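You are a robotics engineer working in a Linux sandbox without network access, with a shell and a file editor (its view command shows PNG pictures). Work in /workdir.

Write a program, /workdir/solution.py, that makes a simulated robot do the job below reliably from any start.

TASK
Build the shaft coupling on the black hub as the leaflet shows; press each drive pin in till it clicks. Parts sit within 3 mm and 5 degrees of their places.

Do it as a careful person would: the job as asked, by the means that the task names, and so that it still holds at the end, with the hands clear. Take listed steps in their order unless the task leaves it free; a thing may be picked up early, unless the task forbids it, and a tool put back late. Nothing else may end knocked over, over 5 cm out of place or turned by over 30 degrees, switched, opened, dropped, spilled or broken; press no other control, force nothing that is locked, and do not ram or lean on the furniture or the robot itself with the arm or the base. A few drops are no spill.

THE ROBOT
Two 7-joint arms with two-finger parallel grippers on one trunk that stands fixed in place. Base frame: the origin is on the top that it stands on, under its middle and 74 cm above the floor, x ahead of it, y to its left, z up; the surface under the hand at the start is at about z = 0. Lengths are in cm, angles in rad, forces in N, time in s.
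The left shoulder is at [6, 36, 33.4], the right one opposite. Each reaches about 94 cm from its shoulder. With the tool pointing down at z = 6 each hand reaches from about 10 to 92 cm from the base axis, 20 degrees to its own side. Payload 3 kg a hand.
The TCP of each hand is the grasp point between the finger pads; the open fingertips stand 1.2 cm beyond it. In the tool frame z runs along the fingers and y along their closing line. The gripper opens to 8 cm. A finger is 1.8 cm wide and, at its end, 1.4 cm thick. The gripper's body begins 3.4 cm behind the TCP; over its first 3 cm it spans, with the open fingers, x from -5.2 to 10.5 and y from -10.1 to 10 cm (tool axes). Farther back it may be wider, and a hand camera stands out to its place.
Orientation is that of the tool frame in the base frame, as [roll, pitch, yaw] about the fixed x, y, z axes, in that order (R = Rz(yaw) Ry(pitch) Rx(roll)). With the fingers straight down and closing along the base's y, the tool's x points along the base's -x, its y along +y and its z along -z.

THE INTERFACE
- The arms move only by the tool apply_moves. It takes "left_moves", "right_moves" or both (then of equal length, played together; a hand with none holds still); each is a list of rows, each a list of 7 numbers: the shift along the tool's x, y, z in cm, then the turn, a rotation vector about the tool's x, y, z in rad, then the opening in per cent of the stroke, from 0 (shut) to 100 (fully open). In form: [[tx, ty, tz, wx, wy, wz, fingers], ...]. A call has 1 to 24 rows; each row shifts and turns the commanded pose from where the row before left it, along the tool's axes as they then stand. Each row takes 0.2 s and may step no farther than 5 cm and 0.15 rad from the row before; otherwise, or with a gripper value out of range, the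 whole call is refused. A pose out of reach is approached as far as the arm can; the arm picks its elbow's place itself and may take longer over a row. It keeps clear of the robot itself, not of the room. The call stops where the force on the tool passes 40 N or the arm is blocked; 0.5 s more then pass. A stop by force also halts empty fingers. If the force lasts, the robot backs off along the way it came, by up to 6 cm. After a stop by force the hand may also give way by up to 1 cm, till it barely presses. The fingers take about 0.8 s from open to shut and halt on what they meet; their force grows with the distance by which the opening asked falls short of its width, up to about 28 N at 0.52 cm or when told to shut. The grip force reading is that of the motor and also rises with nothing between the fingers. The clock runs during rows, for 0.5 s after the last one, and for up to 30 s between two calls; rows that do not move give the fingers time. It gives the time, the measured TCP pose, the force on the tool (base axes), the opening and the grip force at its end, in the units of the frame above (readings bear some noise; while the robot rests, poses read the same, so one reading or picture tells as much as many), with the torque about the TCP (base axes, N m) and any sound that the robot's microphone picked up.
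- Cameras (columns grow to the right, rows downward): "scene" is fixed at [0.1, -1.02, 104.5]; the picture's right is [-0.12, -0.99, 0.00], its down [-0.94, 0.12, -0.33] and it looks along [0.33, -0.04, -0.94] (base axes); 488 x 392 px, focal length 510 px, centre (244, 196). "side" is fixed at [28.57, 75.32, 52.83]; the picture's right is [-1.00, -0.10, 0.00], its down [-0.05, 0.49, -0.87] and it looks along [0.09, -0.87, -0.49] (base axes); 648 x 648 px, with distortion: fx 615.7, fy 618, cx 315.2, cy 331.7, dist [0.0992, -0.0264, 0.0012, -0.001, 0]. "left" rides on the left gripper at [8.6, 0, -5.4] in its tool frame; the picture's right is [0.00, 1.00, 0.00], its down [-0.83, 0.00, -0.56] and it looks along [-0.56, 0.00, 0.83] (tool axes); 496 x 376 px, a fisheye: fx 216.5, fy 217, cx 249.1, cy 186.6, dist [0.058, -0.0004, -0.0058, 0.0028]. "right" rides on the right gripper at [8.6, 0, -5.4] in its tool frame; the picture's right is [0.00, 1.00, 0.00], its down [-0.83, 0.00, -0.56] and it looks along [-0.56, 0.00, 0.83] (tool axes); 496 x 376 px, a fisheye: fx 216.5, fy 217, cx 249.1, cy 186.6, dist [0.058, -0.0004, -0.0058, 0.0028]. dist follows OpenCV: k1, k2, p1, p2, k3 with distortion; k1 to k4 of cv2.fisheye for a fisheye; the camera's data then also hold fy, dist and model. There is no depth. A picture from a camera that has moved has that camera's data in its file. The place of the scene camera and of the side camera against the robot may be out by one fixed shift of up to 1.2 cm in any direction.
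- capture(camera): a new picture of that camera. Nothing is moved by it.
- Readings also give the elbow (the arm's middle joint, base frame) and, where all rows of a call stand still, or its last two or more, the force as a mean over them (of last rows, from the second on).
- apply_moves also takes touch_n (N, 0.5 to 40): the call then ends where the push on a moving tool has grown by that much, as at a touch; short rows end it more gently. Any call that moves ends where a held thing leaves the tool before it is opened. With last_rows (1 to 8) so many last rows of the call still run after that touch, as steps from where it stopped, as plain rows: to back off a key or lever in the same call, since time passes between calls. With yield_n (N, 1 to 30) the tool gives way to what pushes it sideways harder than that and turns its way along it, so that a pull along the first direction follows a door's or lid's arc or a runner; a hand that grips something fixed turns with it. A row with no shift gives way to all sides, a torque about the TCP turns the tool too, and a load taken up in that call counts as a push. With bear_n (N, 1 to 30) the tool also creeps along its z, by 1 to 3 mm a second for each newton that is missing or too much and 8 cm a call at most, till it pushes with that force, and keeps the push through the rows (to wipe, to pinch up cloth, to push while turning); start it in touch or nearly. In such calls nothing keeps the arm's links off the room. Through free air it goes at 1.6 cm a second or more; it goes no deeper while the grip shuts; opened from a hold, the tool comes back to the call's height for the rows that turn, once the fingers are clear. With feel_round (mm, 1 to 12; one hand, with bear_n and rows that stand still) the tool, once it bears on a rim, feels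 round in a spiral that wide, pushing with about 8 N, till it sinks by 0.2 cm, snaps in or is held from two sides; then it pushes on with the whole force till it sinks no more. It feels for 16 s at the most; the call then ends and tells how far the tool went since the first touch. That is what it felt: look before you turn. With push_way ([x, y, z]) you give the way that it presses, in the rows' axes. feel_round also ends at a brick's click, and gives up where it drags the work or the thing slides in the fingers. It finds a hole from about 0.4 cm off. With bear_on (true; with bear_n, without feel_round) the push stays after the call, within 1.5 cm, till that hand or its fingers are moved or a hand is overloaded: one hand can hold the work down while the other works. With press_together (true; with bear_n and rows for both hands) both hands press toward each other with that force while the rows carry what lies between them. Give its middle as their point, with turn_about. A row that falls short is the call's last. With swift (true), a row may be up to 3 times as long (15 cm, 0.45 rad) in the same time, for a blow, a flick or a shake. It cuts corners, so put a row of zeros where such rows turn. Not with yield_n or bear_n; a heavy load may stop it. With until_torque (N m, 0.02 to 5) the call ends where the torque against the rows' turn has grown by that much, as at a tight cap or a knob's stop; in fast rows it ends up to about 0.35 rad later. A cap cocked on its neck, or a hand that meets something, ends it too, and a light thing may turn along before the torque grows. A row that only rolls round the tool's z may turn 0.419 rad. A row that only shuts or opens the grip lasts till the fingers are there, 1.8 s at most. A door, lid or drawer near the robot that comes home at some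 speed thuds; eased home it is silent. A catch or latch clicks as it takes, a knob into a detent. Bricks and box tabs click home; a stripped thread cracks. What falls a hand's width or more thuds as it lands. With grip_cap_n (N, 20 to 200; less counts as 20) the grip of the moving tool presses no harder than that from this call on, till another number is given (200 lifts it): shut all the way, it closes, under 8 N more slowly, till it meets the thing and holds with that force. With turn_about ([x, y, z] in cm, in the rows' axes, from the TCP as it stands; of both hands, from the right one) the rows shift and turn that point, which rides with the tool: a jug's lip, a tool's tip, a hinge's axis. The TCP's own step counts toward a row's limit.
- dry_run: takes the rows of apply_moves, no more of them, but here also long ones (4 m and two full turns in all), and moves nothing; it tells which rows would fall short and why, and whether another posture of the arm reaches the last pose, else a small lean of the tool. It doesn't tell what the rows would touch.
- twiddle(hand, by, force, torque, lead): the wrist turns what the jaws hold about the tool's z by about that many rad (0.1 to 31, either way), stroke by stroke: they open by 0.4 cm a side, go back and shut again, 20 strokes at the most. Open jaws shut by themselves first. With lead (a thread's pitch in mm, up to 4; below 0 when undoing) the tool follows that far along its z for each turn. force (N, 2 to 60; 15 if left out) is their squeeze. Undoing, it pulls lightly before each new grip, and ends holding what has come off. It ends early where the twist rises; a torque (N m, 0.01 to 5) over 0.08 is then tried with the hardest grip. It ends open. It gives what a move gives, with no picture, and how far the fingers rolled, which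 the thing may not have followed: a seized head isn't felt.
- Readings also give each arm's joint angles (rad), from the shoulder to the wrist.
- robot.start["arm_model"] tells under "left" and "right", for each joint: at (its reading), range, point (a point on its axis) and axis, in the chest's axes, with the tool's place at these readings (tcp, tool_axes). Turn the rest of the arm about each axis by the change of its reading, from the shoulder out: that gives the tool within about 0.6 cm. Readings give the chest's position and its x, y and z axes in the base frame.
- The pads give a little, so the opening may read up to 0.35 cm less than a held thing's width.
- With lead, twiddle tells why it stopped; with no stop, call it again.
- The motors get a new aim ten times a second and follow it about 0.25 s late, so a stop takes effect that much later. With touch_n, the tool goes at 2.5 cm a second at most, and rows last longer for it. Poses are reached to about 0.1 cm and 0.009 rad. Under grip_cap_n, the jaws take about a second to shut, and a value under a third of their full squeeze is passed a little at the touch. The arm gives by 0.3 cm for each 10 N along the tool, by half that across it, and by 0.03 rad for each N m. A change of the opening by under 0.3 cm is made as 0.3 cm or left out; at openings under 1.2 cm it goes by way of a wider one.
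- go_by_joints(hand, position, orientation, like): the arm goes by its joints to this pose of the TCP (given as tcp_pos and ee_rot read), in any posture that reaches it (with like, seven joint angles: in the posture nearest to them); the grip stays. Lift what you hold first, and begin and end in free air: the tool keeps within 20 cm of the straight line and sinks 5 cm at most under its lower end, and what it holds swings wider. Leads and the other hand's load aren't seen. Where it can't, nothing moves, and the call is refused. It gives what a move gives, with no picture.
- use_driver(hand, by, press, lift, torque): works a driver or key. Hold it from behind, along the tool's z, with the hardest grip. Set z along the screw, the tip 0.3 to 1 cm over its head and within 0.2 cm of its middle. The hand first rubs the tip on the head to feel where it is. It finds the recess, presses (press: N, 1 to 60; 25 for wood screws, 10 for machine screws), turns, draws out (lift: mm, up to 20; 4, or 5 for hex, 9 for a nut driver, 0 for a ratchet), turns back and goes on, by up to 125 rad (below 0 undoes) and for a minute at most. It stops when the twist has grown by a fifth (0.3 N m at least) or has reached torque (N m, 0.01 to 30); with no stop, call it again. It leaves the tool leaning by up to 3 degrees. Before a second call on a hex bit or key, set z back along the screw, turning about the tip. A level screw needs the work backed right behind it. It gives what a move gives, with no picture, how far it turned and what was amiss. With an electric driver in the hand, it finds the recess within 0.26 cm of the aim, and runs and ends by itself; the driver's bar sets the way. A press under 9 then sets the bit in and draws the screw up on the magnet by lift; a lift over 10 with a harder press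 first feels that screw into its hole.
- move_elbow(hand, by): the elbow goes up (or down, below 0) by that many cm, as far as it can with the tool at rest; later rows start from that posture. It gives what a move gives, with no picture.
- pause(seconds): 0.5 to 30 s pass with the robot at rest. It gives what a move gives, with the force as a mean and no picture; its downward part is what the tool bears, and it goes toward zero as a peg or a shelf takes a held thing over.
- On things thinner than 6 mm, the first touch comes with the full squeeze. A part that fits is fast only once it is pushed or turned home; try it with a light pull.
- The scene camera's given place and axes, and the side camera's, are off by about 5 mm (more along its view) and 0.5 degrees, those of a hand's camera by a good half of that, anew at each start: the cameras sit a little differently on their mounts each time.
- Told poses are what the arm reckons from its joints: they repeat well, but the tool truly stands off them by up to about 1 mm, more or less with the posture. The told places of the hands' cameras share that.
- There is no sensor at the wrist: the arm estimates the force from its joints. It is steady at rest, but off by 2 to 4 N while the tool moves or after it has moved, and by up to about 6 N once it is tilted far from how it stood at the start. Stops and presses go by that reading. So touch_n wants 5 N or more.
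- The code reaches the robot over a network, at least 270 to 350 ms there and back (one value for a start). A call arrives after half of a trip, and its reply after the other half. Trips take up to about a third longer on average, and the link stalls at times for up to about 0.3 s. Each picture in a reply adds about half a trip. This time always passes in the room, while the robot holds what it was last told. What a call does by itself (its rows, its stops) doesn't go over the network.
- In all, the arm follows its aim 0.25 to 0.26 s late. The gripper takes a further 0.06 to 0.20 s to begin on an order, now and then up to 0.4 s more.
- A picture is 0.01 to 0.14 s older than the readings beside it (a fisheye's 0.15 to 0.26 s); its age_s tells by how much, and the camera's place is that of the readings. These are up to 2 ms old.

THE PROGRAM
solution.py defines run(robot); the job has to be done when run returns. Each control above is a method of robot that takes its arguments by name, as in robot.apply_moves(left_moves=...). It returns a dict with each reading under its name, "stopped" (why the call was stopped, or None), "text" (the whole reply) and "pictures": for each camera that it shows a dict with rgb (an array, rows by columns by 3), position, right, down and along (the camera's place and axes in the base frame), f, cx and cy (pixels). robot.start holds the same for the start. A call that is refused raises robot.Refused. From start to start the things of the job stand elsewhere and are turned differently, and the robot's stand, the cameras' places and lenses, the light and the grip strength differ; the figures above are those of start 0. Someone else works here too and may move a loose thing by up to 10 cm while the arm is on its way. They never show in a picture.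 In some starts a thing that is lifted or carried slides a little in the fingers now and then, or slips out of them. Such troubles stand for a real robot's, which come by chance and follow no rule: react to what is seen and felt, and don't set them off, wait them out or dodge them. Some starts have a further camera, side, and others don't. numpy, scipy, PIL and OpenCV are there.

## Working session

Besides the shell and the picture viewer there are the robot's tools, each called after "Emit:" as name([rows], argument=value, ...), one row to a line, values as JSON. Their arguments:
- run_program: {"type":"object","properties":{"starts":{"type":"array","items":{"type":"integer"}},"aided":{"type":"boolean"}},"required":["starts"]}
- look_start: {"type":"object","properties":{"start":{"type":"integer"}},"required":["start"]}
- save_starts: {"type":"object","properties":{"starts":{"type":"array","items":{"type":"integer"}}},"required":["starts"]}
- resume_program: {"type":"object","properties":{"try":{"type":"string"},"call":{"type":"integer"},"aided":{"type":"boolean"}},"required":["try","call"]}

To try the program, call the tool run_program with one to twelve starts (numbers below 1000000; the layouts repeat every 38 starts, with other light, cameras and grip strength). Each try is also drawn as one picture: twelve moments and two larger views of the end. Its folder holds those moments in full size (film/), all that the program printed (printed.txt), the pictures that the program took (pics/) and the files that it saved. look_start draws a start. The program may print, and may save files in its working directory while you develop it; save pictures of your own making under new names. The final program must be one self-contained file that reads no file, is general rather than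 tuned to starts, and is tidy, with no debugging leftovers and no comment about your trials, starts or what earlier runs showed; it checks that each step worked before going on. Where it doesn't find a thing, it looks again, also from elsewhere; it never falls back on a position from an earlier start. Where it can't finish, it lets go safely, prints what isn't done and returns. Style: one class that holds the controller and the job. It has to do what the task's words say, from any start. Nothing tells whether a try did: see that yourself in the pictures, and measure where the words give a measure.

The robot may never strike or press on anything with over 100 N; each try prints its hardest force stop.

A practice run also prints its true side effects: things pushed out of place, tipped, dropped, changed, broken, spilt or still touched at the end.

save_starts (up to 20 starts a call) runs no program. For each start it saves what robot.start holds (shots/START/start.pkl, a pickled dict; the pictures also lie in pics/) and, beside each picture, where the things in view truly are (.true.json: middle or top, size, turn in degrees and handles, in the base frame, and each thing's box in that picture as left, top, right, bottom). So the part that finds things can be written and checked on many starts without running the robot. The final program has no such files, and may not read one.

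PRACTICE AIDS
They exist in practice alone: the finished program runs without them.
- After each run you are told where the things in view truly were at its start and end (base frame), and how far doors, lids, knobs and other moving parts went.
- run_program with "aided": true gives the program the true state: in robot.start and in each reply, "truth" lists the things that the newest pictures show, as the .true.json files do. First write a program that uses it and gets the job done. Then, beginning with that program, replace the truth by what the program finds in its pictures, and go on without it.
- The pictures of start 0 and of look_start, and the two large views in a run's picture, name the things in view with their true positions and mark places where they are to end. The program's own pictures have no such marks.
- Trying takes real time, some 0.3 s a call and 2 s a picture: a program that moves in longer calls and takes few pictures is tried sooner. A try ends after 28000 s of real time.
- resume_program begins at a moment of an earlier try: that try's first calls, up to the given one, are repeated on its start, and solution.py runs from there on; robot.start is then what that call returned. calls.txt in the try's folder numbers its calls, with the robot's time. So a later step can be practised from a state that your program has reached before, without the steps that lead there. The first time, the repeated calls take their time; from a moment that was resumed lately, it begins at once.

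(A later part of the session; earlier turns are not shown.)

```bash
cd /workdir; sed -n 480,980p solution.py
```

```text
        """How far a forearm keeps from the blocks, and with its bulge from what the robot does not know of."""
        links, bulge = self.forward(hand, joints)[2:]
        work = [self.leaflet, TOP] + self.hub_blocks() + self.cover_blocks()
        return np.minimum(gaps(links[..., 2:, :], blocks + work), gaps(bulge, work))

    def tool_balls(self, hand):
        arm = self.arms[hand]
        return np.concatenate([BODY, finger_balls(arm.opening)] + ([load_balls(arm.load)] if arm.load else []))

    def costs(self, hand, positions, axes, fingers, blocks, approach=6.0, room=0.5):
        """How awkward it is to come along the fingers into each of the poses; inf where it cannot be done."""
        way = [positions - back * axes[:, :, 2] for back in np.arange(0, approach + 1, 2.0)]
        other = self.arms[OTHER[hand]].resting
        guarded = [block(arm.shoulder, 42, SELF_GUARD) for arm in self.arms.values()] + other
        finger_gap = np.min([gaps(placed(fingers, point, axes), blocks) for point in way[:3]], 0)
        body_gap = np.min([gaps(placed(BODY, point, axes), blocks + guarded) for point in way[::2]], 0)
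        body_gap = np.minimum(body_gap, 0.35 + gaps(placed(BODY, positions, axes), [TOP]))
        possible = (finger_gap > 0.12) & (body_gap > room)
        for position, turned in self.arms[hand].bad_poses:
            possible &= (np.linalg.norm(positions - position, axis=1) > 7) | (np.abs(axes - turned).max((1, 2)) > 0.2)
        costs = np.where(possible, 3 * np.maximum(0, 1 - finger_gap) + np.maximum(0, 2 - body_gap), np.inf)
        for points in way[::3]:
            for k in np.flatnonzero(np.isfinite(costs)):
                q, strain = self.easiest(hand, points[k], axes[k])
                natural = q is not None and q[2] ** 2 + 0.5 * q[4] ** 2 < 1.5
                clear = natural and self.forearm_gaps(hand, q, self.fixtures() + other) > 2 * room - 0.7
                costs[k] += strain / len(way[::3]) if clear else np.inf
        return costs

    # ------------------------------------------------------------------ motion

    def holds(self, hand, least=0.4, most=STROKE):
        """Whether the jaws bear on something. Rubber makes them flutter, so a bad reading is repeated."""
        for _ in range(3):
            if least < self.reading[hand + "_width"] < most and self.reading[hand + "_grip_force"] > 3:
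                return True
            self.reading = self.robot.pause(seconds=0.7)
        return False

    def take_reply(self, hand, reply, may_fall_short=False):
        """Keeps the readings; tells whether the hand got where it was sent."""
        arm = self.arms[hand]
        self.reading = reply
        self.clicked |= any(sound in reply["text"] for sound in ("snap", "click"))
        arm.parked = False
        goal, short = arm.aim, "out of reach" in reply["text"]
        if short or reply["stopped"]:
            arm.aim = self.pose(hand)
        if arm.load and not self.holds(hand):
            self.lost, arm.load = Record(kind=arm.load.kind, xy=self.pose(hand)[0][:2]), None
            raise RuntimeError(f"the {self.lost.kind} slipped out of the {hand} hand")
        if short and not may_fall_short:
            arm.bad_poses.append(goal)
            raise RuntimeError(f"the {hand} arm falls short of its goal")
        return not (short or reply["stopped"])

    def move(self, hand, position=None, axes=None, step=4.0, rest=0, may_fall_short=False, **options):
        """Straight line to a pose; tells whether it ran through."""
        arm = self.arms[hand]
        start, turned = arm.aim
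        position = start if position is None else np.asarray(position, float)
        axes = turned if axes is None else axes
        turn = Rotation.from_matrix(turned.T @ axes).as_rotvec()
        count = int(np.ceil(max(np.linalg.norm(position - start) / step, np.linalg.norm(turn) / 0.12, 1e-6)))
        fingers = 100 * arm.opening / STROKE
        rows = []
        for _ in range(count):
            rows.append([*(turned.T @ (position - start) / count).tolist(), *(turn / count).tolist(), fingers])
            turned = turned @ Rotation.from_rotvec(turn / count).as_matrix()
        rows += [[0, 0, 0, 0, 0, 0, fingers]] * rest
        arm.aim = position, axes
        for first in range(0, len(rows), 24):
            reply = self.robot.apply_moves(**{hand + "_moves": rows[first:first + 24]}, **options)
            if not self.take_reply(hand, reply, may_fall_short):
                return False
        if "bear_n" in options:
            arm.aim = self.pose(hand)
        return True

    def withdraw(self, hand, z=FREE_HEIGHT):
        """Back along the fingers up to a height, and straight up from where the arm can go no farther that way."""
        for back in (-self.arms[hand].aim[1][:, 2], UP):
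            position = self.arms[hand].aim[0]
            if position[2] < z - 0.1 and back[2] > 0.5:
                self.move(hand, position + back * (z - position[2]) / back[2], step=2.5, may_fall_short=True)
                if self.reading["stopped"]:
                    raise RuntimeError(f"the {hand} hand is caught on something")

    def set_fingers(self, hand, opening, **options):
        self.arms[hand].opening = float(np.clip(opening, 0, STROKE))
        self.move(hand, **options)
        return self.reading[hand + "_width"]

    def way_is_clear(self, hand, postures, blocks, room):
        """Whether a way by the joints keeps so much room; less will do near ends that have less."""
        path = np.concatenate([np.linspace(a, b, int(np.abs(b - a).max() / 0.03) + 3)
                               for a, b in zip(postures, postures[1:])])
        position, axes = self.forward(hand, path)[:2]
        from_start, from_goal = (np.linalg.norm(position - position[k], axis=1) for k in (0, -1))
        for gap in (gaps(placed(self.tool_balls(hand), position, axes), blocks), self.forearm_gaps(hand, path, blocks)):
            near_ends = np.minimum(gap[0] + room / 20 * from_start, gap[-1] + room / 20 * from_goal) - 0.3
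            if (gap < np.minimum(room, near_ends)).any():
                return False
        return True

    def follow(self, hand, start, goal):
        """One leg by the joints. A leg that the robot refuses is halved, or if short, made in a straight line."""
        position, axes = self.forward(hand, goal)[:2]
        try:
            reply = self.robot.go_by_joints(hand=hand, position=position.tolist(), like=goal.tolist(),
                                            orientation=Rotation.from_matrix(axes).as_euler("xyz").tolist())
        except self.robot.Refused:
            if np.abs(goal - start).max() > 0.6 or np.linalg.norm(position - self.pose(hand)[0]) > 14:
                return self.follow(hand, start, (start + goal) / 2) and self.follow(hand, (start + goal) / 2, goal)
            return self.move(hand, position, axes, step=2.5, may_fall_short=True)
        self.arms[hand].aim = position, axes
        return self.take_reply(hand, reply, may_fall_short=True)

    def route(self, hand, position, axes):
        """Postures that lead through free air to a pose, with a rise or a sidestep if need be; None if there is no way."""
        start, here = self.joints(hand), self.pose(hand)
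        goal, _ = self.easiest(hand, position, axes)
        blocks = self.obstacles() + self.arm_blocks(OTHER[hand], self.joints(OTHER[hand])) + [TOP]
        high_point, _ = self.easiest(hand, self.open_air(hand), downward(np.pi))
        low_ways = (0, 0, False), (0, 6, False), (6, 0, False), (6, 6, False)
        high_ways = (0, 14, False), (14, 0, False), (14, 14, False), (0, 0, True), (14, 14, True), (25, 25, True)
        ways = [*product((3.0, 1.5), low_ways, [0]), *product((3.0, 1.5), high_ways, [0]),
                *product([0.6], low_ways + high_ways, [0]),
                *product([0.6], low_ways[1:], [aside * heading(a) for aside in (3, 7) for a in AZIMUTHS[::3]])]
        for room, (out_here, out_there, detour), aside in ways * (goal is not None):
            route = [start]
            if out_here:
                route.append(self.easiest(hand, here[0] + out_here * way_out(here[1]) + aside, here[1], start)[0])
            if detour:
                route.append(high_point)
            if out_there:
                route.append(self.easiest(hand, position + out_there * way_out(axes) + aside, axes, goal)[0])
            route = [q for q in route if q is not None] + [goal]
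            if self.way_is_clear(hand, route, blocks, room):
                return route
        return None

    def travel(self, hand, position, axes, alone=True):
        """Goes to a pose, by default after the other arm has made way."""
        if alone:
            self.park(OTHER[hand])
        route = self.route(hand, position, axes)
        if not route or not all(self.follow(hand, *leg) for leg in zip(route, route[1:])):
            self.arms[hand].bad_poses.append((position, axes))
            raise RuntimeError(f"the {hand} arm does not get to {np.round(position)}")

    def open_air(self, hand):
        return at((40, self.arms[hand].shoulder[1] / 2), 30)

    def back_out(self, hand):
        """Creeps toward the open air under force guard for as long as the arm is too hemmed in to travel."""
        for _ in range(3):
            position = self.arms[hand].aim[0]
            way = self.open_air(hand) - position
            if self.arms[hand].parked or np.linalg.norm(way) < 8 or self.route(hand, *self.rest_pose(hand)):
                return
            self.move(hand, position + 8 * way / np.linalg.norm(way), step=0.5, touch_n=10.0, may_fall_short=True)

    def rest_pose(self, hand):
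        side = np.sign(self.arms[hand].shoulder[1])
        return at(self.arms[hand].shoulder + [32, 22 * side, 0], 44), downward(np.pi + 0.5 * side)

    def park(self, hand):
        if not self.arms[hand].parked:
            self.travel(hand, *self.rest_pose(hand), alone=False)
            self.arms[hand].parked = True

    # ------------------------------------------------------------------ seeing

    def view_of(self, hand, picture):
        """A hand camera's picture with the hand blanked out; `bare` still shows what the hand holds."""
        arm = self.arms[hand]
        rgb = cv2.GaussianBlur(picture["rgb"].astype(np.float32), (0, 0), 0.6) + 4
        green = (rgb[..., 1] > 1.05 * np.maximum(rgb[..., 0], rgb[..., 2])) & (rgb[..., 1] > 30)
        if green.sum() > 3000:
            arm.table_colour = np.median(rgb[green], 0)
        axes = Rotation.from_matrix(np.transpose([picture[k] for k in ("right", "down", "along")])).as_matrix()
        view = Record(hand=hand, tool=self.pose(hand), told=(np.array(picture["position"], float), axes),
                      dist=np.array(picture["dist"]), image=(rgb / arm.table_colour).astype(np.float32),
                      focal=np.array([picture["f"], picture["fy"]]), centre=np.array([picture["cx"], picture["cy"]]))
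        palm = np.array([[x, y, z, 0] for x, z in ((2.6, -3.2), (4, -6)) for y in np.linspace(-11, 11, 7)])
        opening = self.reading[hand + "_width"]
        shapes = palm, finger_balls(opening, [-1]), finger_balls(opening, [1])
        bare = masked(corrected(view, arm.lens_fix), *(placed(shape, *view.tool) for shape in shapes))
        return changed(masked(bare, placed(load_balls(arm.load), *view.tool)) if arm.load else bare, bare=bare)

    def look(self, hand):
        return self.view_of(hand, self.robot.capture(camera=hand)["pictures"][hand])

    def look_at(self, hands, target, distance, tilt=0.0, azimuth=None, aim=0.22):
        """Takes a picture of a point, as nearly from the wanted pose as the arms allow.

        `aim` is the least angle between the fingers and the line of sight."""
        azimuths = AZIMUTHS + (azimuth or 0.0)
        for more_tilt, farther in ((0, 1), (0, 1.3), (0.3, 1.1), (0.3, 1.5), (0.6, 1.2), (0.6, 1.7), (-0.4, 1.5)):
            axes, angle = downward(azimuths, tilt + more_tilt), max(aim, 0.55 * (tilt + more_tilt))
            positions = target - axes @ (LENS + distance * farther * np.array([-np.sin(angle), 0, np.cos(angle)]))
            options = []
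            for hand in hands:
                costs = self.costs(hand, positions, axes, self.tool_balls(hand)[len(BODY):] + [0, 0, 0, 1],
                                   self.obstacles(), approach=0)
                costs += (azimuth is not None) * 8 * np.abs(wrap(AZIMUTHS)) + apart(self.arms[hand].shoulder, target) / 20
                options += [(cost, hand, k) for k, cost in enumerate(costs) if np.isfinite(cost) and positions[k, 2] > 5]
            for _, hand, k in sorted(options)[:3]:
                self.park(OTHER[hand])
                if self.route(hand, positions[k], axes[k]):
                    self.travel(hand, positions[k], axes[k])
                    return self.look(hand)
        raise RuntimeError(f"no hand can look at {np.round(target)}")

    def spot_discs(self, view, kind):
        """The black hub or the cover in a view, as a list of at most one part."""
        cell = 0.25
        points, seen = top_view(view, self.table, PARTS[kind].height, cell, 1.1 * view.position[2] + 8)
        mask = seen.dark if kind == "hub" else seen.pale
        r = np.hypot(*stencil(cell, 8.6))
        around = (r > 7.5) & (r < 8.5)
        score = (share(mask, ((r > 6.1) & (r < 6.7)) | ((r > 2.4) & (r < 3.1))) - share(mask, around)
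                 - (share(seen.table, around) < 0.4))
        for i, j, _ in peaks(score, 0.55, 40):
            angles = np.arange(120) * np.pi / 60
            rings = points[i, j] + np.multiply.outer(BOLT_RADIUS + np.linspace(-0.7, 0.7, 5), heading(angles))
            found = colours(view, rings)
            holes = found.shown & ~(found.dark if kind == "hub" else found.pale)
            sixfold = (holes * np.exp(6j * angles)).mean()
            if abs(sixfold) > 0.06:
                return [Record(kind=kind, xy=points[i, j, :2], yaw=np.angle(sixfold) / 6)]
        return []

    def pale_at(self, view, points):
        """Where something pale other than the leaflet shows at the points."""
        behind = np.insert(shadow(view, points)[..., None, :], 3, 0.0, -1)
        return colours(view, points).pale & (gaps(behind, [self.leaflet]) > 0)

    def spot_parts(self, view):
        """The loose parts that a view shows on the table."""
        cell = 0.125
        points, seen = top_view(view, self.table, 0.8, cell, 1.1 * view.position[2] + 3)
        pale = self.pale_at(view, points)
        x, y = stencil(cell, 3.4)
        r = np.hypot(x, y)
        parts = self.spot_discs(view, "cover")
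        for kind, mask, margin in (("spacer", pale, 0.5), ("collar", seen.collar, 0.45), ("buffer", seen.buffer, 0.8)):
            ring = PARTS[kind]
            wall = (r > ring.bore + 0.1) & (r < ring.radius - 0.05)
            around = (r > ring.radius + margin) & (r < ring.radius + margin + 0.5)
            score = share(mask, wall) - share(mask, around) - (share(seen.table, around) < 0.4)
            if kind == "spacer":
                score -= share(mask, r < 0.8)
            parts += [Record(kind=kind, xy=points[i, j, :2], yaw=0.0) for i, j, _ in peaks(score, 0.6, 2.2 / cell)]
        scores, yaws = [], np.arange(12) * np.pi / 12
        for yaw in yaws:
            along, across = np.abs(x * np.cos(yaw) + y * np.sin(yaw)), np.abs(y * np.cos(yaw) - x * np.sin(yaw))
            outside = np.maximum(along - PIN.height / 2, across - 0.6)
            scores.append(share(pale, outside < -0.05) - share(pale, (outside > 0.25) & (outside < 0.8)))
        score = np.max(scores, 0) - (share(seen.table, (r > 2.4) & (r < 3.2)) < 0.4)
        for i, j, _ in peaks(score, 0.6, 1.5 / cell):
            pin = Record(kind="pin", xy=points[i, j, :2], yaw=yaws[np.argmax([s[i, j] for s in scores])])
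            spine = points[i, j] + np.outer(np.linspace(-2, 2, 9), heading(pin.yaw))
            beside = [self.pale_at(view, spine + side * heading(pin.yaw + np.pi / 2)).mean() for side in (-1.3, 1.3)]
            beyond = self.pale_at(view, points[i, j] + np.outer([-3.1, 3.1], heading(pin.yaw)))
            taken = any(gaps(np.r_[pin.xy, 0.5, 0][None], self.part_blocks(p)) < 0.4 for p in parts)
            if max(beside) < 0.5 and not beyond.all() and not taken:
                parts.append(pin)
        parts = [p for p in parts if p.kind == "cover" or self.in_sight(view, p)]
        return [p for p in (self.measure([view], p) for p in parts) if p.fit > 0.5]

    def on_table(self, xy, margin):
        return ((xy > self.table[0] + margin) & (xy < self.table[1] - margin)).all(-1)

    def in_sight(self, view, part):
        """Whether a part's place on the table shows in the view, not too slantwise and not hidden."""
        point = at(part.xy, 0.8)
        sight = view.position - point
        if apart(view.position, point) > 1.25 * sight[2] or not self.on_table(part.xy, 2):
            return False
        ray = point + np.outer(np.arange(0, 1, 0.5 / np.linalg.norm(sight)), sight)
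        blocks = self.fixtures() + self.hub_blocks() + self.cover_blocks() * (part.kind != "cover")
        return colours(view, circle(point, 2.0, 12)[0]).shown.all() and gaps(np.c_[ray, np.zeros(len(ray))], blocks) > -0.1

    def note(self, view):
        """Brings the list of loose parts up to date with a view."""
        seen, kept = self.spot_parts(view), []
        for old in self.parts:
            new = self.nearest(seen, old.kind, old.xy, 1.8)
            if new:
                seen = [part for part in seen if part is not new]
                if old.kind == "cover":
                    new.yaw = old.yaw + wrap(new.yaw - old.yaw, SIXTH)
                if new.range < old.range + 8:
                    vars(old).update(vars(new))
            patch = np.concatenate([circle(at(old.xy, 0.6), r * PARTS[old.kind].radius, 12)[0] for r in (0.5, 0.9)])
            bare = self.in_sight(view, old) and colours(view, patch).table.mean() > 0.85
            replaced = any(apart(p.xy, old.xy) < (1.2 if p.kind != old.kind else 2 * PARTS[p.kind].radius - 0.5) for p in seen)
            if new or not (bare or replaced):
                kept.append(old)
        self.parts = kept + seen
        self.parts = [p for p in self.parts if p.kind == "cover" or gaps(np.r_[p.xy, 1, 0][None], self.cover_blocks()) > 0.2]

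    def knows(self, part):
        return any(known is part for known in self.parts)

    def count_as_lost(self, part):
        self.parts, self.lost = [known for known in self.parts if known is not part], part

    def missing(self, kind):
        """Whether a part of a kind is neither fitted nor known to lie on the table."""
        known = [part.kind for part in self.parts] + list(chain(*self.stacks))
        return known.count(kind) < [k for k, _ in STEPS].count(kind)

    @staticmethod
    def nearest(parts, kind, xy, within):
        near = [part for part in parts if part.kind == kind and apart(part.xy, xy) < within]
        return min(near, key=lambda part: apart(part.xy, xy), default=None)

    def part_outlines(self, view, kind, xy, yaw, rise=0.0):
        shape = PARTS[kind]
        if kind == "pin":
            return [(view, *pin_outline(view, at(xy, PIN.radius + rise), heading(yaw)), "grey")]
        if kind == "hub":
            outlines = [(view, *outline(view, xy, 6.66, rise + FACE - 0.4, rise + FACE, 48), "grey")]
            for index in HOLES:
                outlines += self.stack_outlines(view, self.site(index, Record(xy=xy, yaw=yaw)), self.stacks[index], rise)
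            return outlines + self.part_outlines(view, "spacer", xy, 0, rise + FACE)[:len(self.stacks[CENTRE])]
        if kind == "cover":
            outlines = [(view, *outline(view, xy, shape.radius, rise, rise + shape.height, 48), "grey")]
            for index in HOLES:
                centre = at(self.site(index, Record(xy=xy, yaw=yaw)), rise + shape.height)
                outlines.append((view, *circle(centre, COVER_HOLE, 16), "shade"))
            return outlines
        if kind == "buffer":
            return [(view, *outline(view, xy, shape.radius, rise + 0.25, rise + shape.height - 0.25), "buffer")]
        top, material = at(xy, rise + shape.height), "light" if kind == "spacer" else kind
        bore, outward = circle(top, shape.bore + 0.03, 16)
        return [(view, *circle(top, shape.radius - 0.03), material), (view, bore, -outward, material)]

    def stack_outlines(self, view, xy, stack, rise):
        """The edges of one of the hub's holes with what has been fitted there."""
        rim = at(xy, rise + FACE + 0.1)
        if not stack:
            return [(view, *circle(rim, 0.875, 16), "light"), (view, *circle(rim, 0.553, 16), "shade")]
        top = (view, *circle(at(xy, rise + PIN_TOP - 0.08), PIN.radius - 0.03, 16), "light")
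        near_side = heading(np.arctan2(*(view.position - rim)[1::-1]) + np.linspace(-1.6, 1.6, 10))
        if stack[-1] == "buffer":
            return self.part_outlines(view, "buffer", xy, 0, rise + PARTS["buffer"].seat)
        if stack[-1] == "collar":
            collar = PARTS["collar"]
            return [top, (view, at(xy, rise + FACE + collar.height) + (collar.radius - 0.03) * near_side, near_side, "collar")]
        return [top, (view, rim + 0.875 * near_side, near_side, "light")]

    def measure(self, views, part):
        """The part fitted to its edges in the views, and how far it lies off the reckoned height where they tell."""
        fits = []
        large = part.kind in ("hub", "cover")
        for yaw in (part.yaw, part.yaw + np.pi)[:1 + (part.kind == "pin")]:
            x, fit = fit_edges(lambda x: [o for v in views for o in self.part_outlines(v, part.kind, x[:2], *x[2:])],
                               [*part.xy, yaw, 0], [0.5, 0.5, 0.2, 0.15 if len(views) > 1 or large else 0.001],
                               (7, 4, 2.5, 2) if large else (4, 2.5, 2))
            fits.append((x, fit + (taper(views[0], x[:2], x[2]) if part.kind == "pin" else 0)))
        x, fit = max(fits, key=lambda f: f[1])
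        fit *= part.kind != "buffer" or stands_upright(views[0], x[:2])
        return changed(part, xy=x[:2], yaw=x[2], rise=x[3], fit=fit, range=np.linalg.norm(views[0].position - at(x)))

    def measure_load(self, view):
        """How the part in a hand sits against where it is thought to be, in its own axes: shift, turn and fit."""
        load = self.arms[view.hand].load
        base, axes = view.tool[0] + view.tool[1] @ load.base, view.tool[1] @ load.axes
        own = changed(view.bare, position=axes.T @ (view.position - base), axes=axes.T @ view.axes)
        x, fit = fit_edges(lambda x: self.part_outlines(own, load.kind, x[:2], x[3], x[2]), np.zeros(4),
                           [0.1, 0.1, 0.2, 0.03], (8, 5, 3, 2))
        return x[:3], x[3], fit

    # ------------------------------------------------------------------ the lie of the table

    def sweep(self, spots, height, enough=lambda: False):
        views = []
        for spot in spots:
            try:
                views.append(self.look_at(OTHER, at(spot), height, tilt=0.55, aim=0.55))
            except RuntimeError:
                continue
            if self.hub:
                self.note(views[-1])
            if enough():
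                break
        return views

    def survey(self):
        """Finds the hub, the fixtures and the parts, and calibrates both cameras on the hub."""
        for hand in OTHER:
            self.withdraw(hand, 40)
        views = self.sweep(SURVEY, 40)
        if len(views) < len(SURVEY) - 2:
            raise RuntimeError("the hands cannot look over the whole table")
        self.find_fixtures(views)
        self.find_hub(views)
        for view in views:
            self.note(view)
        for hand in OTHER:
            self.calibrate(hand)
        self.parts = self.loose("cover")
        views = [corrected(view, self.arms[view.hand].lens_fix) for view in views]
        self.find_fixtures(views)
        for view in views:
            self.note(view)
        return True

    def find_fixtures(self, views):
        """The table is the green; the rack is the wood on it; the leaflet is the large patch that hides it."""
        cell = 0.25
        grids = [[top_view(view, [(-20, -85), (90, 85)], z, cell) for view in views] for z in (0, RACK_TOP)]
        points = grids[0][0][0][..., :2]
        green = np.any([seen.table for _, seen in grids[0]], 0)
        top = largest_patch(green, 7)
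        rows, columns = (top.sum(k) > 0.25 * top.sum(k).max() for k in (1, 0))
        self.table = points[rows][:, columns][[0, -1], [0, -1]]
        inside = self.on_table(points, 4)
        wood = np.sum([seen.wood for _, seen in grids[1]], 0) > 0.5 * np.sum([seen.shown for _, seen in grids[1]], 0)
        rack = largest_patch(wood & inside & (points[..., 0] < 50), 3)
        if rack.sum() * cell ** 2 > 30:
            centre, sides, angle = cv2.minAreaRect(points[rack].astype(np.float32))
            near = [view for view in views if apart(view.position, centre) < 35]
            x, _ = fit_edges(lambda x: [(v, *box_outline(v, x[:2], x[2], x[3:], RACK_TOP), "wood") for v in near or views],
                             [*centre, np.radians(angle + 90 * (sides[0] > sides[1])), *(np.sort(sides) / 2 - 0.3)],
                             [0.5, 0.5, 0.1, 0.5, 0.5], (8, 5, 3, 2))
            lugs = x[:2] + np.outer([-1, 1], (x[4] + 0.9) * heading(x[2] + np.pi / 2)[:2])
            self.rack = [block(x[:2], RACK_TOP, half=x[3:] - 0.15, yaw=x[2]),
                         *(block(lug, 0.8, half=(0.9, 1.0), yaw=x[2]) for lug in lugs)]
        covered = inside & ~green & (points[..., 0] > 44)
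        for view in views:
            for cover in self.spot_discs(view, "cover"):
                covered &= np.linalg.norm(points - cover.xy, axis=-1) > PARTS["cover"].radius + 0.5
        leaflet = largest_patch(covered, 25)
        if leaflet.sum() * cell ** 2 > 100:
            (front, right), left = points[leaflet].min(0), points[leaflet][:, 1].max()
            middle, half = (left + right) / 2, (left - right) / 2
            near = [view for view in views if apart(view.position, (front, middle)) < 45]
            x, fit = fit_edges(lambda x: [(v, *foot_outline((x[0], middle), x[1], 0.85 * half), "grey") for v in near or views],
                               [front, 0], [0.5, 0.02], (8, 5, 3, 2))
            front, yaw = x if fit > 0.6 else (front - 0.5, 0.0)
            self.leaflet = block(at((front, middle)) + 19.9 * heading(yaw), LEAFLET_TOP, half=(20, half + 0.5), yaw=yaw,
                                 lean=LEAFLET_LEAN)

    def find_hub(self, views):
        """Takes the hub from the view that shows it best; looks again from other places if none does."""
        for spots in ([], SURVEY, SEARCH):
            views = views + self.sweep(spots, 36)
            found = [self.measure([view], hub) for view in views for hub in self.spot_discs(view, "hub")]
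            found = [hub for hub in found if hub.fit > 0.35]
            if found:
                hub = min(found, key=lambda hub: hub.range)
                self.hub = changed(hub, yaw=self.hub.yaw + wrap(hub.yaw - self.hub.yaw, SIXTH)) if self.hub else hub
                return
        raise RuntimeError("the black hub is nowhere to be seen")

    def look_at_hub(self, hand, azimuth=None, distance=15, tilt=0.0, aim=0.22):
        """Measures the hub afresh with one hand's camera, and follows it if it has been moved."""
        for _ in range(4):
            view = self.look_at([hand], at(self.hub.xy, FACE), distance, tilt, azimuth, aim)
            guesses = [self.hub] + [changed(hub, yaw=self.hub.yaw + wrap(hub.yaw - self.hub.yaw, SIXTH))
                                    for hub in self.spot_discs(view, "hub") if apart(hub.xy, self.hub.xy) > 0.3]
            hub = max((self.measure([view], guess) for guess in guesses), key=lambda hub: hub.fit)
            if hub.fit < 0.4:
                self.find_hub([self.look_at([hand], at(self.hub.xy), 36, 0.55, aim=0.55)])
                continue
            moved, self.hub = apart(hub.xy, self.hub.xy), hub
            if moved < 1.0:
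                return view
        raise RuntimeError("the black hub cannot be made out")

    def calibrate(self, hand):
        """Finds how the camera truly sits on its hand, from pictures of the hub from several sides."""
        for _ in range(3):
            views = [self.look_at_hub(hand, distance=24, tilt=0.5, aim=0.5)]
            first, places = azimuth_of(views[0].tool[1]), []
            for turn, distance in ((1.4, 16), (0, 14), (-1.4, 16)):
                views.append(self.look_at_hub(hand, first + turn, distance))
                places.append(self.hub.xy)
            x, fit = fit_edges(lambda x: [o for v in views for o in self.part_outlines(corrected(v, x[4:]), "hub", x[:2], *x[2:4])],
                               [*np.mean(places, 0), self.hub.yaw, 0, *self.arms[hand].lens_fix],
                               [0.5, 0.5, 0.1, 0.03, 0.3, 0.3, 0.3, 0.005, 0.005, 0.005], (16, 12, 8, 5, 3, 2, 2))
            if fit > 0.7:
                self.arms[hand].lens_fix = x[4:]
                self.hub = changed(self.hub, xy=x[:2], yaw=x[2], rise=x[3])
                return
        raise RuntimeError(f"the {hand} camera cannot be calibrated")

    # ------------------------------------------------------------------ planning

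    @staticmethod
    def grasp_pose(part, grasp):
        """Where the tool holds a lying part. A grasp's turn and offset count from the part's own axes."""
        return at(part.xy) + turn_z(part.yaw) @ grasp.offset, downward(part.yaw + grasp.turn, grasp.tilt)

    def grasp_costs(self, hand, part, grasps, blocks=None):
        """The costs of grasps that share one opening and one need for room."""
```

```bash
cd /workdir; sed -n 980,1330p solution.py
```

```text
        """The costs of grasps that share one opening and one need for room."""
        positions, axes = map(np.array, zip(*(self.grasp_pose(part, grasp) for grasp in grasps)))
        return self.costs(hand, positions, axes, finger_balls(grasps[0].opening), blocks or self.obstacles(part),
                          room=grasps[0].room)

    @staticmethod
    def holds_on(kind, effort):
        """The ways to hold a lying part, as (width, [(turn, slide along the tool's x)]).

        Those of effort 0 suit the part's way to its place; those of more effort only serve to lay it elsewhere."""
        shape = PARTS[kind]
        slides = [(0.0,), (0.0, -0.55, 0.55), (0.0, -0.55, 0.55, -0.85, 0.85)][effort]
        if kind != "pin":
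            return [(shape.width, list(product(AZIMUTHS if effort < 2 else np.r_[AZIMUTHS, AZIMUTHS + 0.13], slides)))]
        if effort == 0:
            return [(shape.width, [(0.0, 0.4)])]
        skews = (0.0,) if effort < 2 else (0.0, -0.15, 0.15, -0.3, 0.3)
        return [(shape.width, [(turn + skew, x * np.cos(turn)) for turn in (0, np.pi) for skew in skews[:3]
                               for x in (-2.3, -1.6, -0.6, 0.5)]),
                (2 * PIN_THIN, [(0.0, 2.0), (np.pi, -2.0)]),
                (shape.height, [(turn + skew, slide) for turn in (-np.pi / 2, np.pi / 2) for skew in skews for slide in slides
                                if abs(slide) + abs(skew) * shape.height / 2 < 0.7])]

    def best_grasp(self, hand, part, effort=0, blocks=None):
        """The best grasp by a hand, or None."""
        best = None
        for tilt, (width, holds), play in product(TILTS if effort else TILTS[:1], self.holds_on(part.kind, effort), (1.5, 0.7)):
            least = max(4 * tilt, -9 * tilt) + 1.5 * (play < 1) + 2 * (width == PIN.height)
            height = max(least_height(tilt), 0 if part.kind == "pin" else PARTS[part.kind].grip)
            grasps = [Record(hand=hand, turn=turn, tilt=tilt, width=width, opening=width + play, room=0.5 if effort < 2 else 0.15,
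                             offset=at(slide * heading(turn), height), cost=least + 0.5 * effort ** 2 * abs(slide))
                      for turn, slide in holds if slide * tilt < 0.15]
            if grasps and least < (best.cost if best else np.inf):
                for grasp, cost in zip(grasps, self.grasp_costs(hand, part, grasps, blocks)):
                    grasp.cost += cost
                    if grasp.cost < (best.cost if best else np.inf):
                        best = grasp
        return best

    def best_seat(self, hand, kind, index, azimuths=AZIMUTHS, hub=None):
        """The cost and the azimuth of the best way for a hand to put a part in its place on the hub."""
        shape, hub = PARTS[kind], hub or self.hub
        before = STEPS[:STEPS.index((kind, index))]
        stacks = [[k for k, i in before if i == site != index] for site in range(CENTRE + 1)]
        azimuths = hub.yaw + azimuths
        positions = np.tile(at(self.site(index, hub), shape.seat + shape.grip), (len(azimuths), 1))
        blocks = self.fixtures() + self.stack_blocks(stacks, hub) + self.part_blocks(hub)[1:] * (index != CENTRE)
        costs = self.costs(hand, positions, downward(azimuths), finger_balls(shape.width + 0.6), blocks)
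        if index != CENTRE:
            costs += 0.3 * np.cos(azimuths - hub.yaw - index * SIXTH) + 0.3
        return costs.min(), azimuths[costs.argmin()]

    def direct_grasp(self, part, seat_costs):
        """The best grasp from which the part can go straight to its place, or None."""
        options = []
        for hand in OTHER:
            seat_cost = seat_costs[OTHER[hand] if part.kind == "pin" else hand]
            grasp = self.best_grasp(hand, part) if np.isfinite(seat_cost) else None
            if grasp:
                options.append((grasp.cost + seat_cost + 0.7 * self.arms[hand].parked, hand, grasp))
        return min(options)[2] if options else None

    def any_grasp(self, part, blocks=None, efforts=(1, 2)):
        for effort in efforts:
            grasps = [grasp for grasp in (self.best_grasp(hand, part, effort, blocks) for hand in OTHER) if grasp]
            if grasps:
                return min(grasps, key=lambda grasp: grasp.cost)
        return None

    def blockers(self, part):
        """The loose parts that keep the hands from a part."""
        grasp = self.any_grasp(part, self.fixtures() + self.hub_blocks())
        return [other for other in self.parts if grasp and other is not part
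                and np.isinf(self.grasp_costs(grasp.hand, part, [grasp], self.part_blocks(other))[0])]

    @staticmethod
    def span(part):
        """How far a lying part reaches from its middle."""
        return PIN.height / 2 if part.kind == "pin" else PARTS[part.kind].radius

    def free_spots(self, part, keep_out=()):
        """Places where a part could lie with room around it, the best first."""
        spots = np.array(list(product(np.arange(16, 60, 2.0), np.arange(-40, 41, 2.0))))
        balls = np.c_[spots, np.full(len(spots), 0.5), np.full(len(spots), self.span(part))][:, None]
        wide = [block(self.hub.xy, 5, 11), *keep_out, self.leaflet + np.array([-5] + [0] * 8)]
        room = gaps(balls, self.obstacles(part) + wide) * self.on_table(spots, 12)
        merit = np.minimum(room, 4.5) - 0.08 * np.hypot(spots[:, 0] - 38, spots[:, 1])
        return [spots[k] for k in np.argsort(-merit) if room[k] > 1.5]

    def hub_place(self):
        """The nearest place for the hub at which the hands have room to work on all of it."""
        def workable(xy, spare):
            hub = changed(self.hub, xy=xy)
            return (np.hypot(*xy) > 21 + spare and all(apart(arm.shoulder, xy) > 29 + spare for arm in self.arms.values())
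                    and all(any(self.best_seat(hand, kind, index, hub=hub)[0] < 5.5 - spare for hand in OTHER)
                            for kind, index in STEPS if kind in ("collar", "cover")))

        if workable(self.hub.xy, 0):
            return self.hub.xy
        for distance, way in product(np.arange(2, 18, 1.0), (0, -0.5, 0.5, -1.0, 1.0, -1.5, 1.5)):
            path = np.linspace(self.hub.xy, self.hub.xy + distance * heading(way)[:2], 6)
            if gaps(np.c_[path[2:], np.tile([1, PARTS["hub"].radius], (4, 1))], self.fixtures()) > 1 and workable(path[-1], 1):
                return path[-1]
        return self.hub.xy

    # ------------------------------------------------------------------ handling

    def lower(self, hand, position, slow_for, axes=None, force=10.0, step=0.18, **options):
        """Along the fingers to a position under force guard, slowly at the end; tells whether it got there untouched."""
        axes = self.arms[hand].aim[1] if axes is None else axes
        return (self.move(hand, position - slow_for * axes[:, 2], axes, step=0.5, touch_n=10.0, **options)
                and self.move(hand, position, step=step, touch_n=force, **options))

    def close_on(self, hand, kind, width):
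        """Grips a part; only lightly if it is of rubber, or a pin that could shoot out from between its ends."""
        lightly = kind == "buffer" or width == PIN.height
        if lightly:
            self.set_fingers(hand, width + 0.15, rest=1)
        self.set_fingers(hand, width - 0.5 if lightly else 0, rest=1)
        if self.reading["stopped"]:
            self.move(hand, rest=4)
        if not self.holds(hand, width - min(0.6, width / 4), width + 0.2):
            self.release(hand, width + 1.0)
            raise RuntimeError(f"the {hand} hand has not got hold of the {kind}")

    def release(self, hand, opening):
        self.arms[hand].load = None
        self.set_fingers(hand, opening, rest=2)

    def grip(self, part, grasp):
        """From above a part down around it and shut."""
        hand = grasp.hand
        position, axes = self.grasp_pose(part, grasp)
        self.arms[hand].opening = grasp.opening
        arrived = self.lower(hand, position, 0.5, axes=axes, step=0.25, may_fall_short=True)
        if not arrived and np.linalg.norm(self.pose(hand)[0] - position) > 0.4:
            self.arms[hand].bad_poses.append((position, axes))
            raise RuntimeError(f"the fingers do not get down beside the {part.kind}")
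        self.close_on(hand, part.kind, grasp.width)

    def pick(self, part, grasp):
        """Checks from two places that a part lies still, grips it and lifts it. False if it lay otherwise."""
        hand, yaw, tilt = grasp.hand, part.yaw, max(grasp.tilt, 0)
        first = self.look_at([hand], at(part.xy, 0.8), 13 + 2 * PARTS[part.kind].radius + 6 * tilt, tilt, yaw + grasp.turn)
        self.note(first)
        if not self.knows(part) or abs(wrap(part.yaw - yaw)) > 1 or np.isinf(self.grasp_costs(hand, part, [grasp])[0]):
            return False
        position, axes = self.grasp_pose(part, grasp)
        self.set_fingers(hand, grasp.opening)
        self.travel(hand, position - 5.5 * axes[:, 2], axes)
        if grasp.tilt > -0.3:
            second = self.look(hand)
            again = self.measure([second], part)
            if again.fit < 0.3 or apart(again.xy, part.xy) > 0.4:
                self.count_as_lost(part)
                return False
            vars(part).update(vars(self.measure([first, second], part)))
            if abs(wrap(part.yaw - yaw)) > 1:
                return False
        self.count_as_lost(part)
        self.grip(part, grasp)
        position, axes = self.pose(hand)
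        base, turned = at(part.xy), turn_z(part.yaw)
        base -= axes[:, 1] * (axes[:, 1] @ (base - position))
        if part.kind == "pin":
            base, turned = base + turned @ [PIN.height / 2, 0, PIN.radius], turned @ turn_y(-np.pi / 2)
        self.arms[hand].load = Record(kind=part.kind, base=axes.T @ (base - position), axes=axes.T @ turned, grasp=grasp)
        self.lost = None
        self.withdraw(hand)
        self.back_out(hand)
        return True

    def put_down(self, hand, wanted=lambda part: True, keep_out=()):
        """Lays what a hand holds on a free spot, if possible one that is as wanted."""
        load = self.arms[hand].load
        grasp = changed(load.grasp, opening=load.grasp.width + 1.0, room=0.5)
        for _ in range(3):
            part = Record(kind=load.kind, range=99.0)
            choice = None
            for xy in self.free_spots(part, keep_out)[:60:3]:
                turns = AZIMUTHS[::2]
                laid = [changed(part, xy=xy, yaw=yaw) for yaw in turns]
                positions, axes = map(np.array, zip(*(self.grasp_pose(p, grasp) for p in laid)))
                costs = self.costs(hand, positions, axes, finger_balls(grasp.opening), self.obstacles(), approach=12.0)
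                options = [laid[k] for k in np.argsort(costs) if np.isfinite(costs[k])]
                good = next((p for p in options if wanted(p)), None)
                choice = good or choice or next(iter(options), None)
                if good:
                    break
            if choice is None:
                break
            self.note(self.look_at([hand], at(choice.xy), 18, 0.6 * grasp.tilt, choice.yaw + grasp.turn))
            if np.isfinite(self.grasp_costs(hand, choice, [grasp])[0]) and gaps(
                    np.r_[choice.xy, 0.5, self.span(choice)][None], self.obstacles()) > 1.0:
                position, axes = self.grasp_pose(choice, grasp)
                self.travel(hand, position - 6 * axes[:, 2], axes)
                self.lower(hand, position - 0.05 * UP, 1.2, force=7.0)
                self.release(hand, grasp.opening)
                self.withdraw(hand)
                self.parts.append(choice)
                return
        raise RuntimeError(f"there is no free spot for the {load.kind}")

    def hand_over(self, giver):
        """The other hand takes the pin by its thick end, so that it points along the fingers."""
        taker = OTHER[giver]
        side = np.sign(self.arms[giver].shoulder[1])
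        position, axes = at((42, -15 * side), 18), downward(side * (np.pi / 2 + 0.1), -0.35)
        load = self.arms[giver].load
        taking = axes @ np.array([[0, 0, 1], [0, -1, 0], [1, 0, 0]])
        thick_end = position + axes @ (load.base - [PIN.height, 0, 0])
        grip = thick_end + (PIN.height - PIN.grip) * taking[:, 2]
        self.travel(giver, position, axes)
        self.travel(taker, grip - 7 * taking[:, 2], taking, alone=False)
        try:
            self.arms[taker].opening = PIN.width + 1.5
            if not self.move(taker, grip, step=0.45, touch_n=10.0):
                raise RuntimeError("the taking hand bumped against the pin")
            self.close_on(taker, "pin", PIN.width)
            self.release(giver, PIN.width + 1.5)
            slanted = Record(hand=taker, turn=0.0, tilt=1.0, width=PIN.width, offset=np.array([-1.4, 0, 2.8]))
            self.arms[taker].load = Record(kind="pin", base=PIN.grip * UP, axes=downward(0.0), grasp=slanted)
        finally:
            leaving = giver if self.arms[taker].load else taker
            self.move(leaving, self.arms[leaving].aim[0] - 9 * self.arms[leaving].aim[1][:, 2], step=2.5)
        return taker

    def thread(self, hand, kind, home):
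        """Brings a held part down into its place, feeling for the way in where it meets a rim."""
        def short():
            return self.pose(hand)[0][2] - home[2]

        entry = {"spacer": SPIGOT_TOP, "pin": FACE}.get(kind, PIN_TOP) - PARTS[kind].seat
        if self.lower(hand, home + (entry - 0.8) * UP, 1.3, force=6.0, step=0.1) and kind != "pin":
            self.move(hand, home - 0.1 * UP, step=0.2, touch_n=8.0)
        for _ in range(2):
            if short() > (0.85 if kind == "pin" else 0.25):
                self.move(hand, rest=4, bear_n=12.0, feel_round=4.0)
        if short() > entry - 0.5:
            raise RuntimeError(f"the {kind} does not find its way in")
        if kind == "pin" and not self.clicked:
            self.move(hand, at(self.arms[hand].aim[0], home[2] - 0.9), step=0.13, touch_n=28.0)

    def press(self, hand, kind, xy):
        """Presses a part on the hub down with the fingertips; tells how far it then stands proud."""
        shape = PARTS[kind]
        top = at(xy, shape.seat + (BOSS_TOP if kind == "cover" else shape.height) + TIP)
        self.withdraw(hand, max(FREE_HEIGHT, top[2] + 2.5))
        self.set_fingers(hand, 0 if kind == "pin" else 2 * shape.bore + 0.45)
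        depth, force = (2.0, 38.0) if kind == "pin" else (1.2, 14.0)
        self.lower(hand, top - depth * UP, depth + 0.8, force=force, step=0.15)
        proud = self.pose(hand)[0][2] - top[2]
        self.withdraw(hand, max(FREE_HEIGHT, top[2] + proud + 1.5))
        return proud

    def seat(self, hand, index):
        """Puts what a hand holds in its place on the hub."""
        load = self.arms[hand].load
        kind, shape = load.kind, PARTS[load.kind]
        turns = np.arange(6) * SIXTH + load.grasp.turn if kind == "cover" else AZIMUTHS
        cost, azimuth = self.best_seat(hand, kind, index, turns)
        if np.isinf(cost):
            raise RuntimeError(f"the {hand} hand cannot reach the {kind}'s place")
        turn = azimuth - self.hub.yaw
        view = self.look_at_hub(hand, azimuth, *((17, 0.0, 0.0) if kind == "cover" else ()))
        if kind == "cover":
            shift, twist, fit = self.measure_load(view)
            if fit < 0.25:
                raise RuntimeError("the cover does not sit in the hand as it should")
            load.base, turn = load.base + load.axes @ shift, turn - twist
        axes = downward(self.hub.yaw + turn)
        home = at(self.site(index), shape.seat) - axes @ load.base
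        self.unchecked = Record(hand=hand, load=load, turn=turn)
        self.travel(hand, home + (PIN_TOP + 1.5 - shape.seat) * UP, axes)
        self.clicked = False
        self.thread(hand, kind, home)
        self.release(hand, shape.width + 0.6)
        self.check_seat(index)

    def check_seat(self, index):
        """Makes sure of the part under the hand by its click or by touch. One that stays proud is taken off again."""
        hand, load = self.unchecked.hand, self.unchecked.load
        kind, shape = load.kind, PARTS[load.kind]
        position, axes = self.pose(hand)
        xy = self.site(index) + axes[:2, 1] * (axes[:2, 1] @ (position[:2] - self.site(index)))
        proud = 0.0 if kind == "pin" and self.clicked else self.press(hand, kind, xy)
        if (self.clicked or abs(proud) < 0.15) if kind == "pin" else abs(proud) < 0.4:
            self.stacks[index].append(kind)
        elif proud > 0:
            self.set_fingers(hand, shape.width + 1.2)
            self.lower(hand, at(xy, shape.seat + shape.grip + proud - 0.1), 0.5)
            self.close_on(hand, kind, shape.width)
            self.arms[hand].load = load
            self.withdraw(hand, PIN_TOP + 1.5 + shape.grip)
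            raise RuntimeError(f"the {kind} does not go home")
        self.unchecked = None
        self.withdraw(hand)

    def check_again(self, index):
        """Comes back to a place on the hub after trouble there, to feel whether the part has stayed."""
        hand, shape = self.unchecked.hand, PARTS[self.unchecked.load.kind]
        self.look_at_hub(hand, self.hub.yaw + self.unchecked.turn, 18)
        self.travel(hand, at(self.site(index), PIN_TOP + 2.5 + shape.grip), downward(self.hub.yaw + self.unchecked.turn))
        self.clicked = False
        self.check_seat(index)

    # ------------------------------------------------------------------ strays

    def unexplained(self, view, kind):
        """The view without the known things that have the colour of a kind of part."""
        alike = [other for other in COLOUR if COLOUR[other] == COLOUR[kind]]
        blocks = self.stack_blocks([[other for other in stack if other in alike] for stack in self.stacks])
        blocks += [b for part in self.parts if part.kind in alike for b in self.part_blocks(part)]
        if COLOUR[kind] == "pale":
            blocks += [block(self.site(index), FACE, 0.9, bottom=FACE) for index in HOLES]
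            blocks += [block(self.hub.xy, SPIGOT_TOP, PARTS["hub"].width / 2, bottom=FACE), *self.rack[1:]]
        return masked(view, *(hull(b, 0.25) for b in blocks))

    def odd_spots(self, view, kind):
        """Small patches of a kind's colour in a view that neither a known part nor the surroundings account for."""
        cell = 0.25
        points, seen = top_view(self.unexplained(view, kind), self.table, 2.5, cell, view.position[2])
        mask, r = getattr(seen, COLOUR[kind]), np.hypot(*stencil(cell, 5.5))
        score = share(mask, r < PARTS[kind].radius) - 3 * share(mask, (r > 4) & (r < 5.5))
        spots = []
        for i, j, _ in peaks(score, 0.3, 4 / cell):
            foot = shadow(view, points[i, j])
            ray = np.insert(np.linspace(foot, view.position, 40), 3, 0.0, -1)
            if self.on_table(foot[:2], 2) and gaps(ray, self.uprights()) > 1.5:
                spots.append(points[i, j])
        return spots

    def look_round(self, point):
        """Pictures of a point from above and from as many sides as the arms allow."""
        views = [self.look_at(OTHER, point, 18, 0.4, aim=0.3)]
        for turn in (0, 2.1, -2.1):
            with suppress(RuntimeError):
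                views.append(self.look_at(OTHER, point, 18, 0.0, azimuth_of(views[0].tool[1]) + turn, 0.4))
        for view in views:
            self.note(view)
        return views

    def locate(self, kind, near, views):
        """The stray where the lines of sight to an odd patch meet; None unless that is a likely place for one."""
        cell, stray = 0.2, Record(kind=kind)
        sideways = np.arange(-6, 6, cell)
        points = at(near) + np.stack(np.meshgrid(sideways, sideways, np.arange(cell / 2, 9, cell), indexing="ij"), -1)
        votes = np.mean([getattr(colours(self.unexplained(view, kind), points.reshape(len(points), -1, 3)), COLOUR[kind])
                         for view in views], 0).reshape(points.shape[:3])
        balls = np.insert(points[..., None, :], 3, 0.0, -1)
        free = (gaps(balls, self.rack + self.part_blocks(self.hub)) > 0) & (gaps(balls, self.uprights()) > 1)
```

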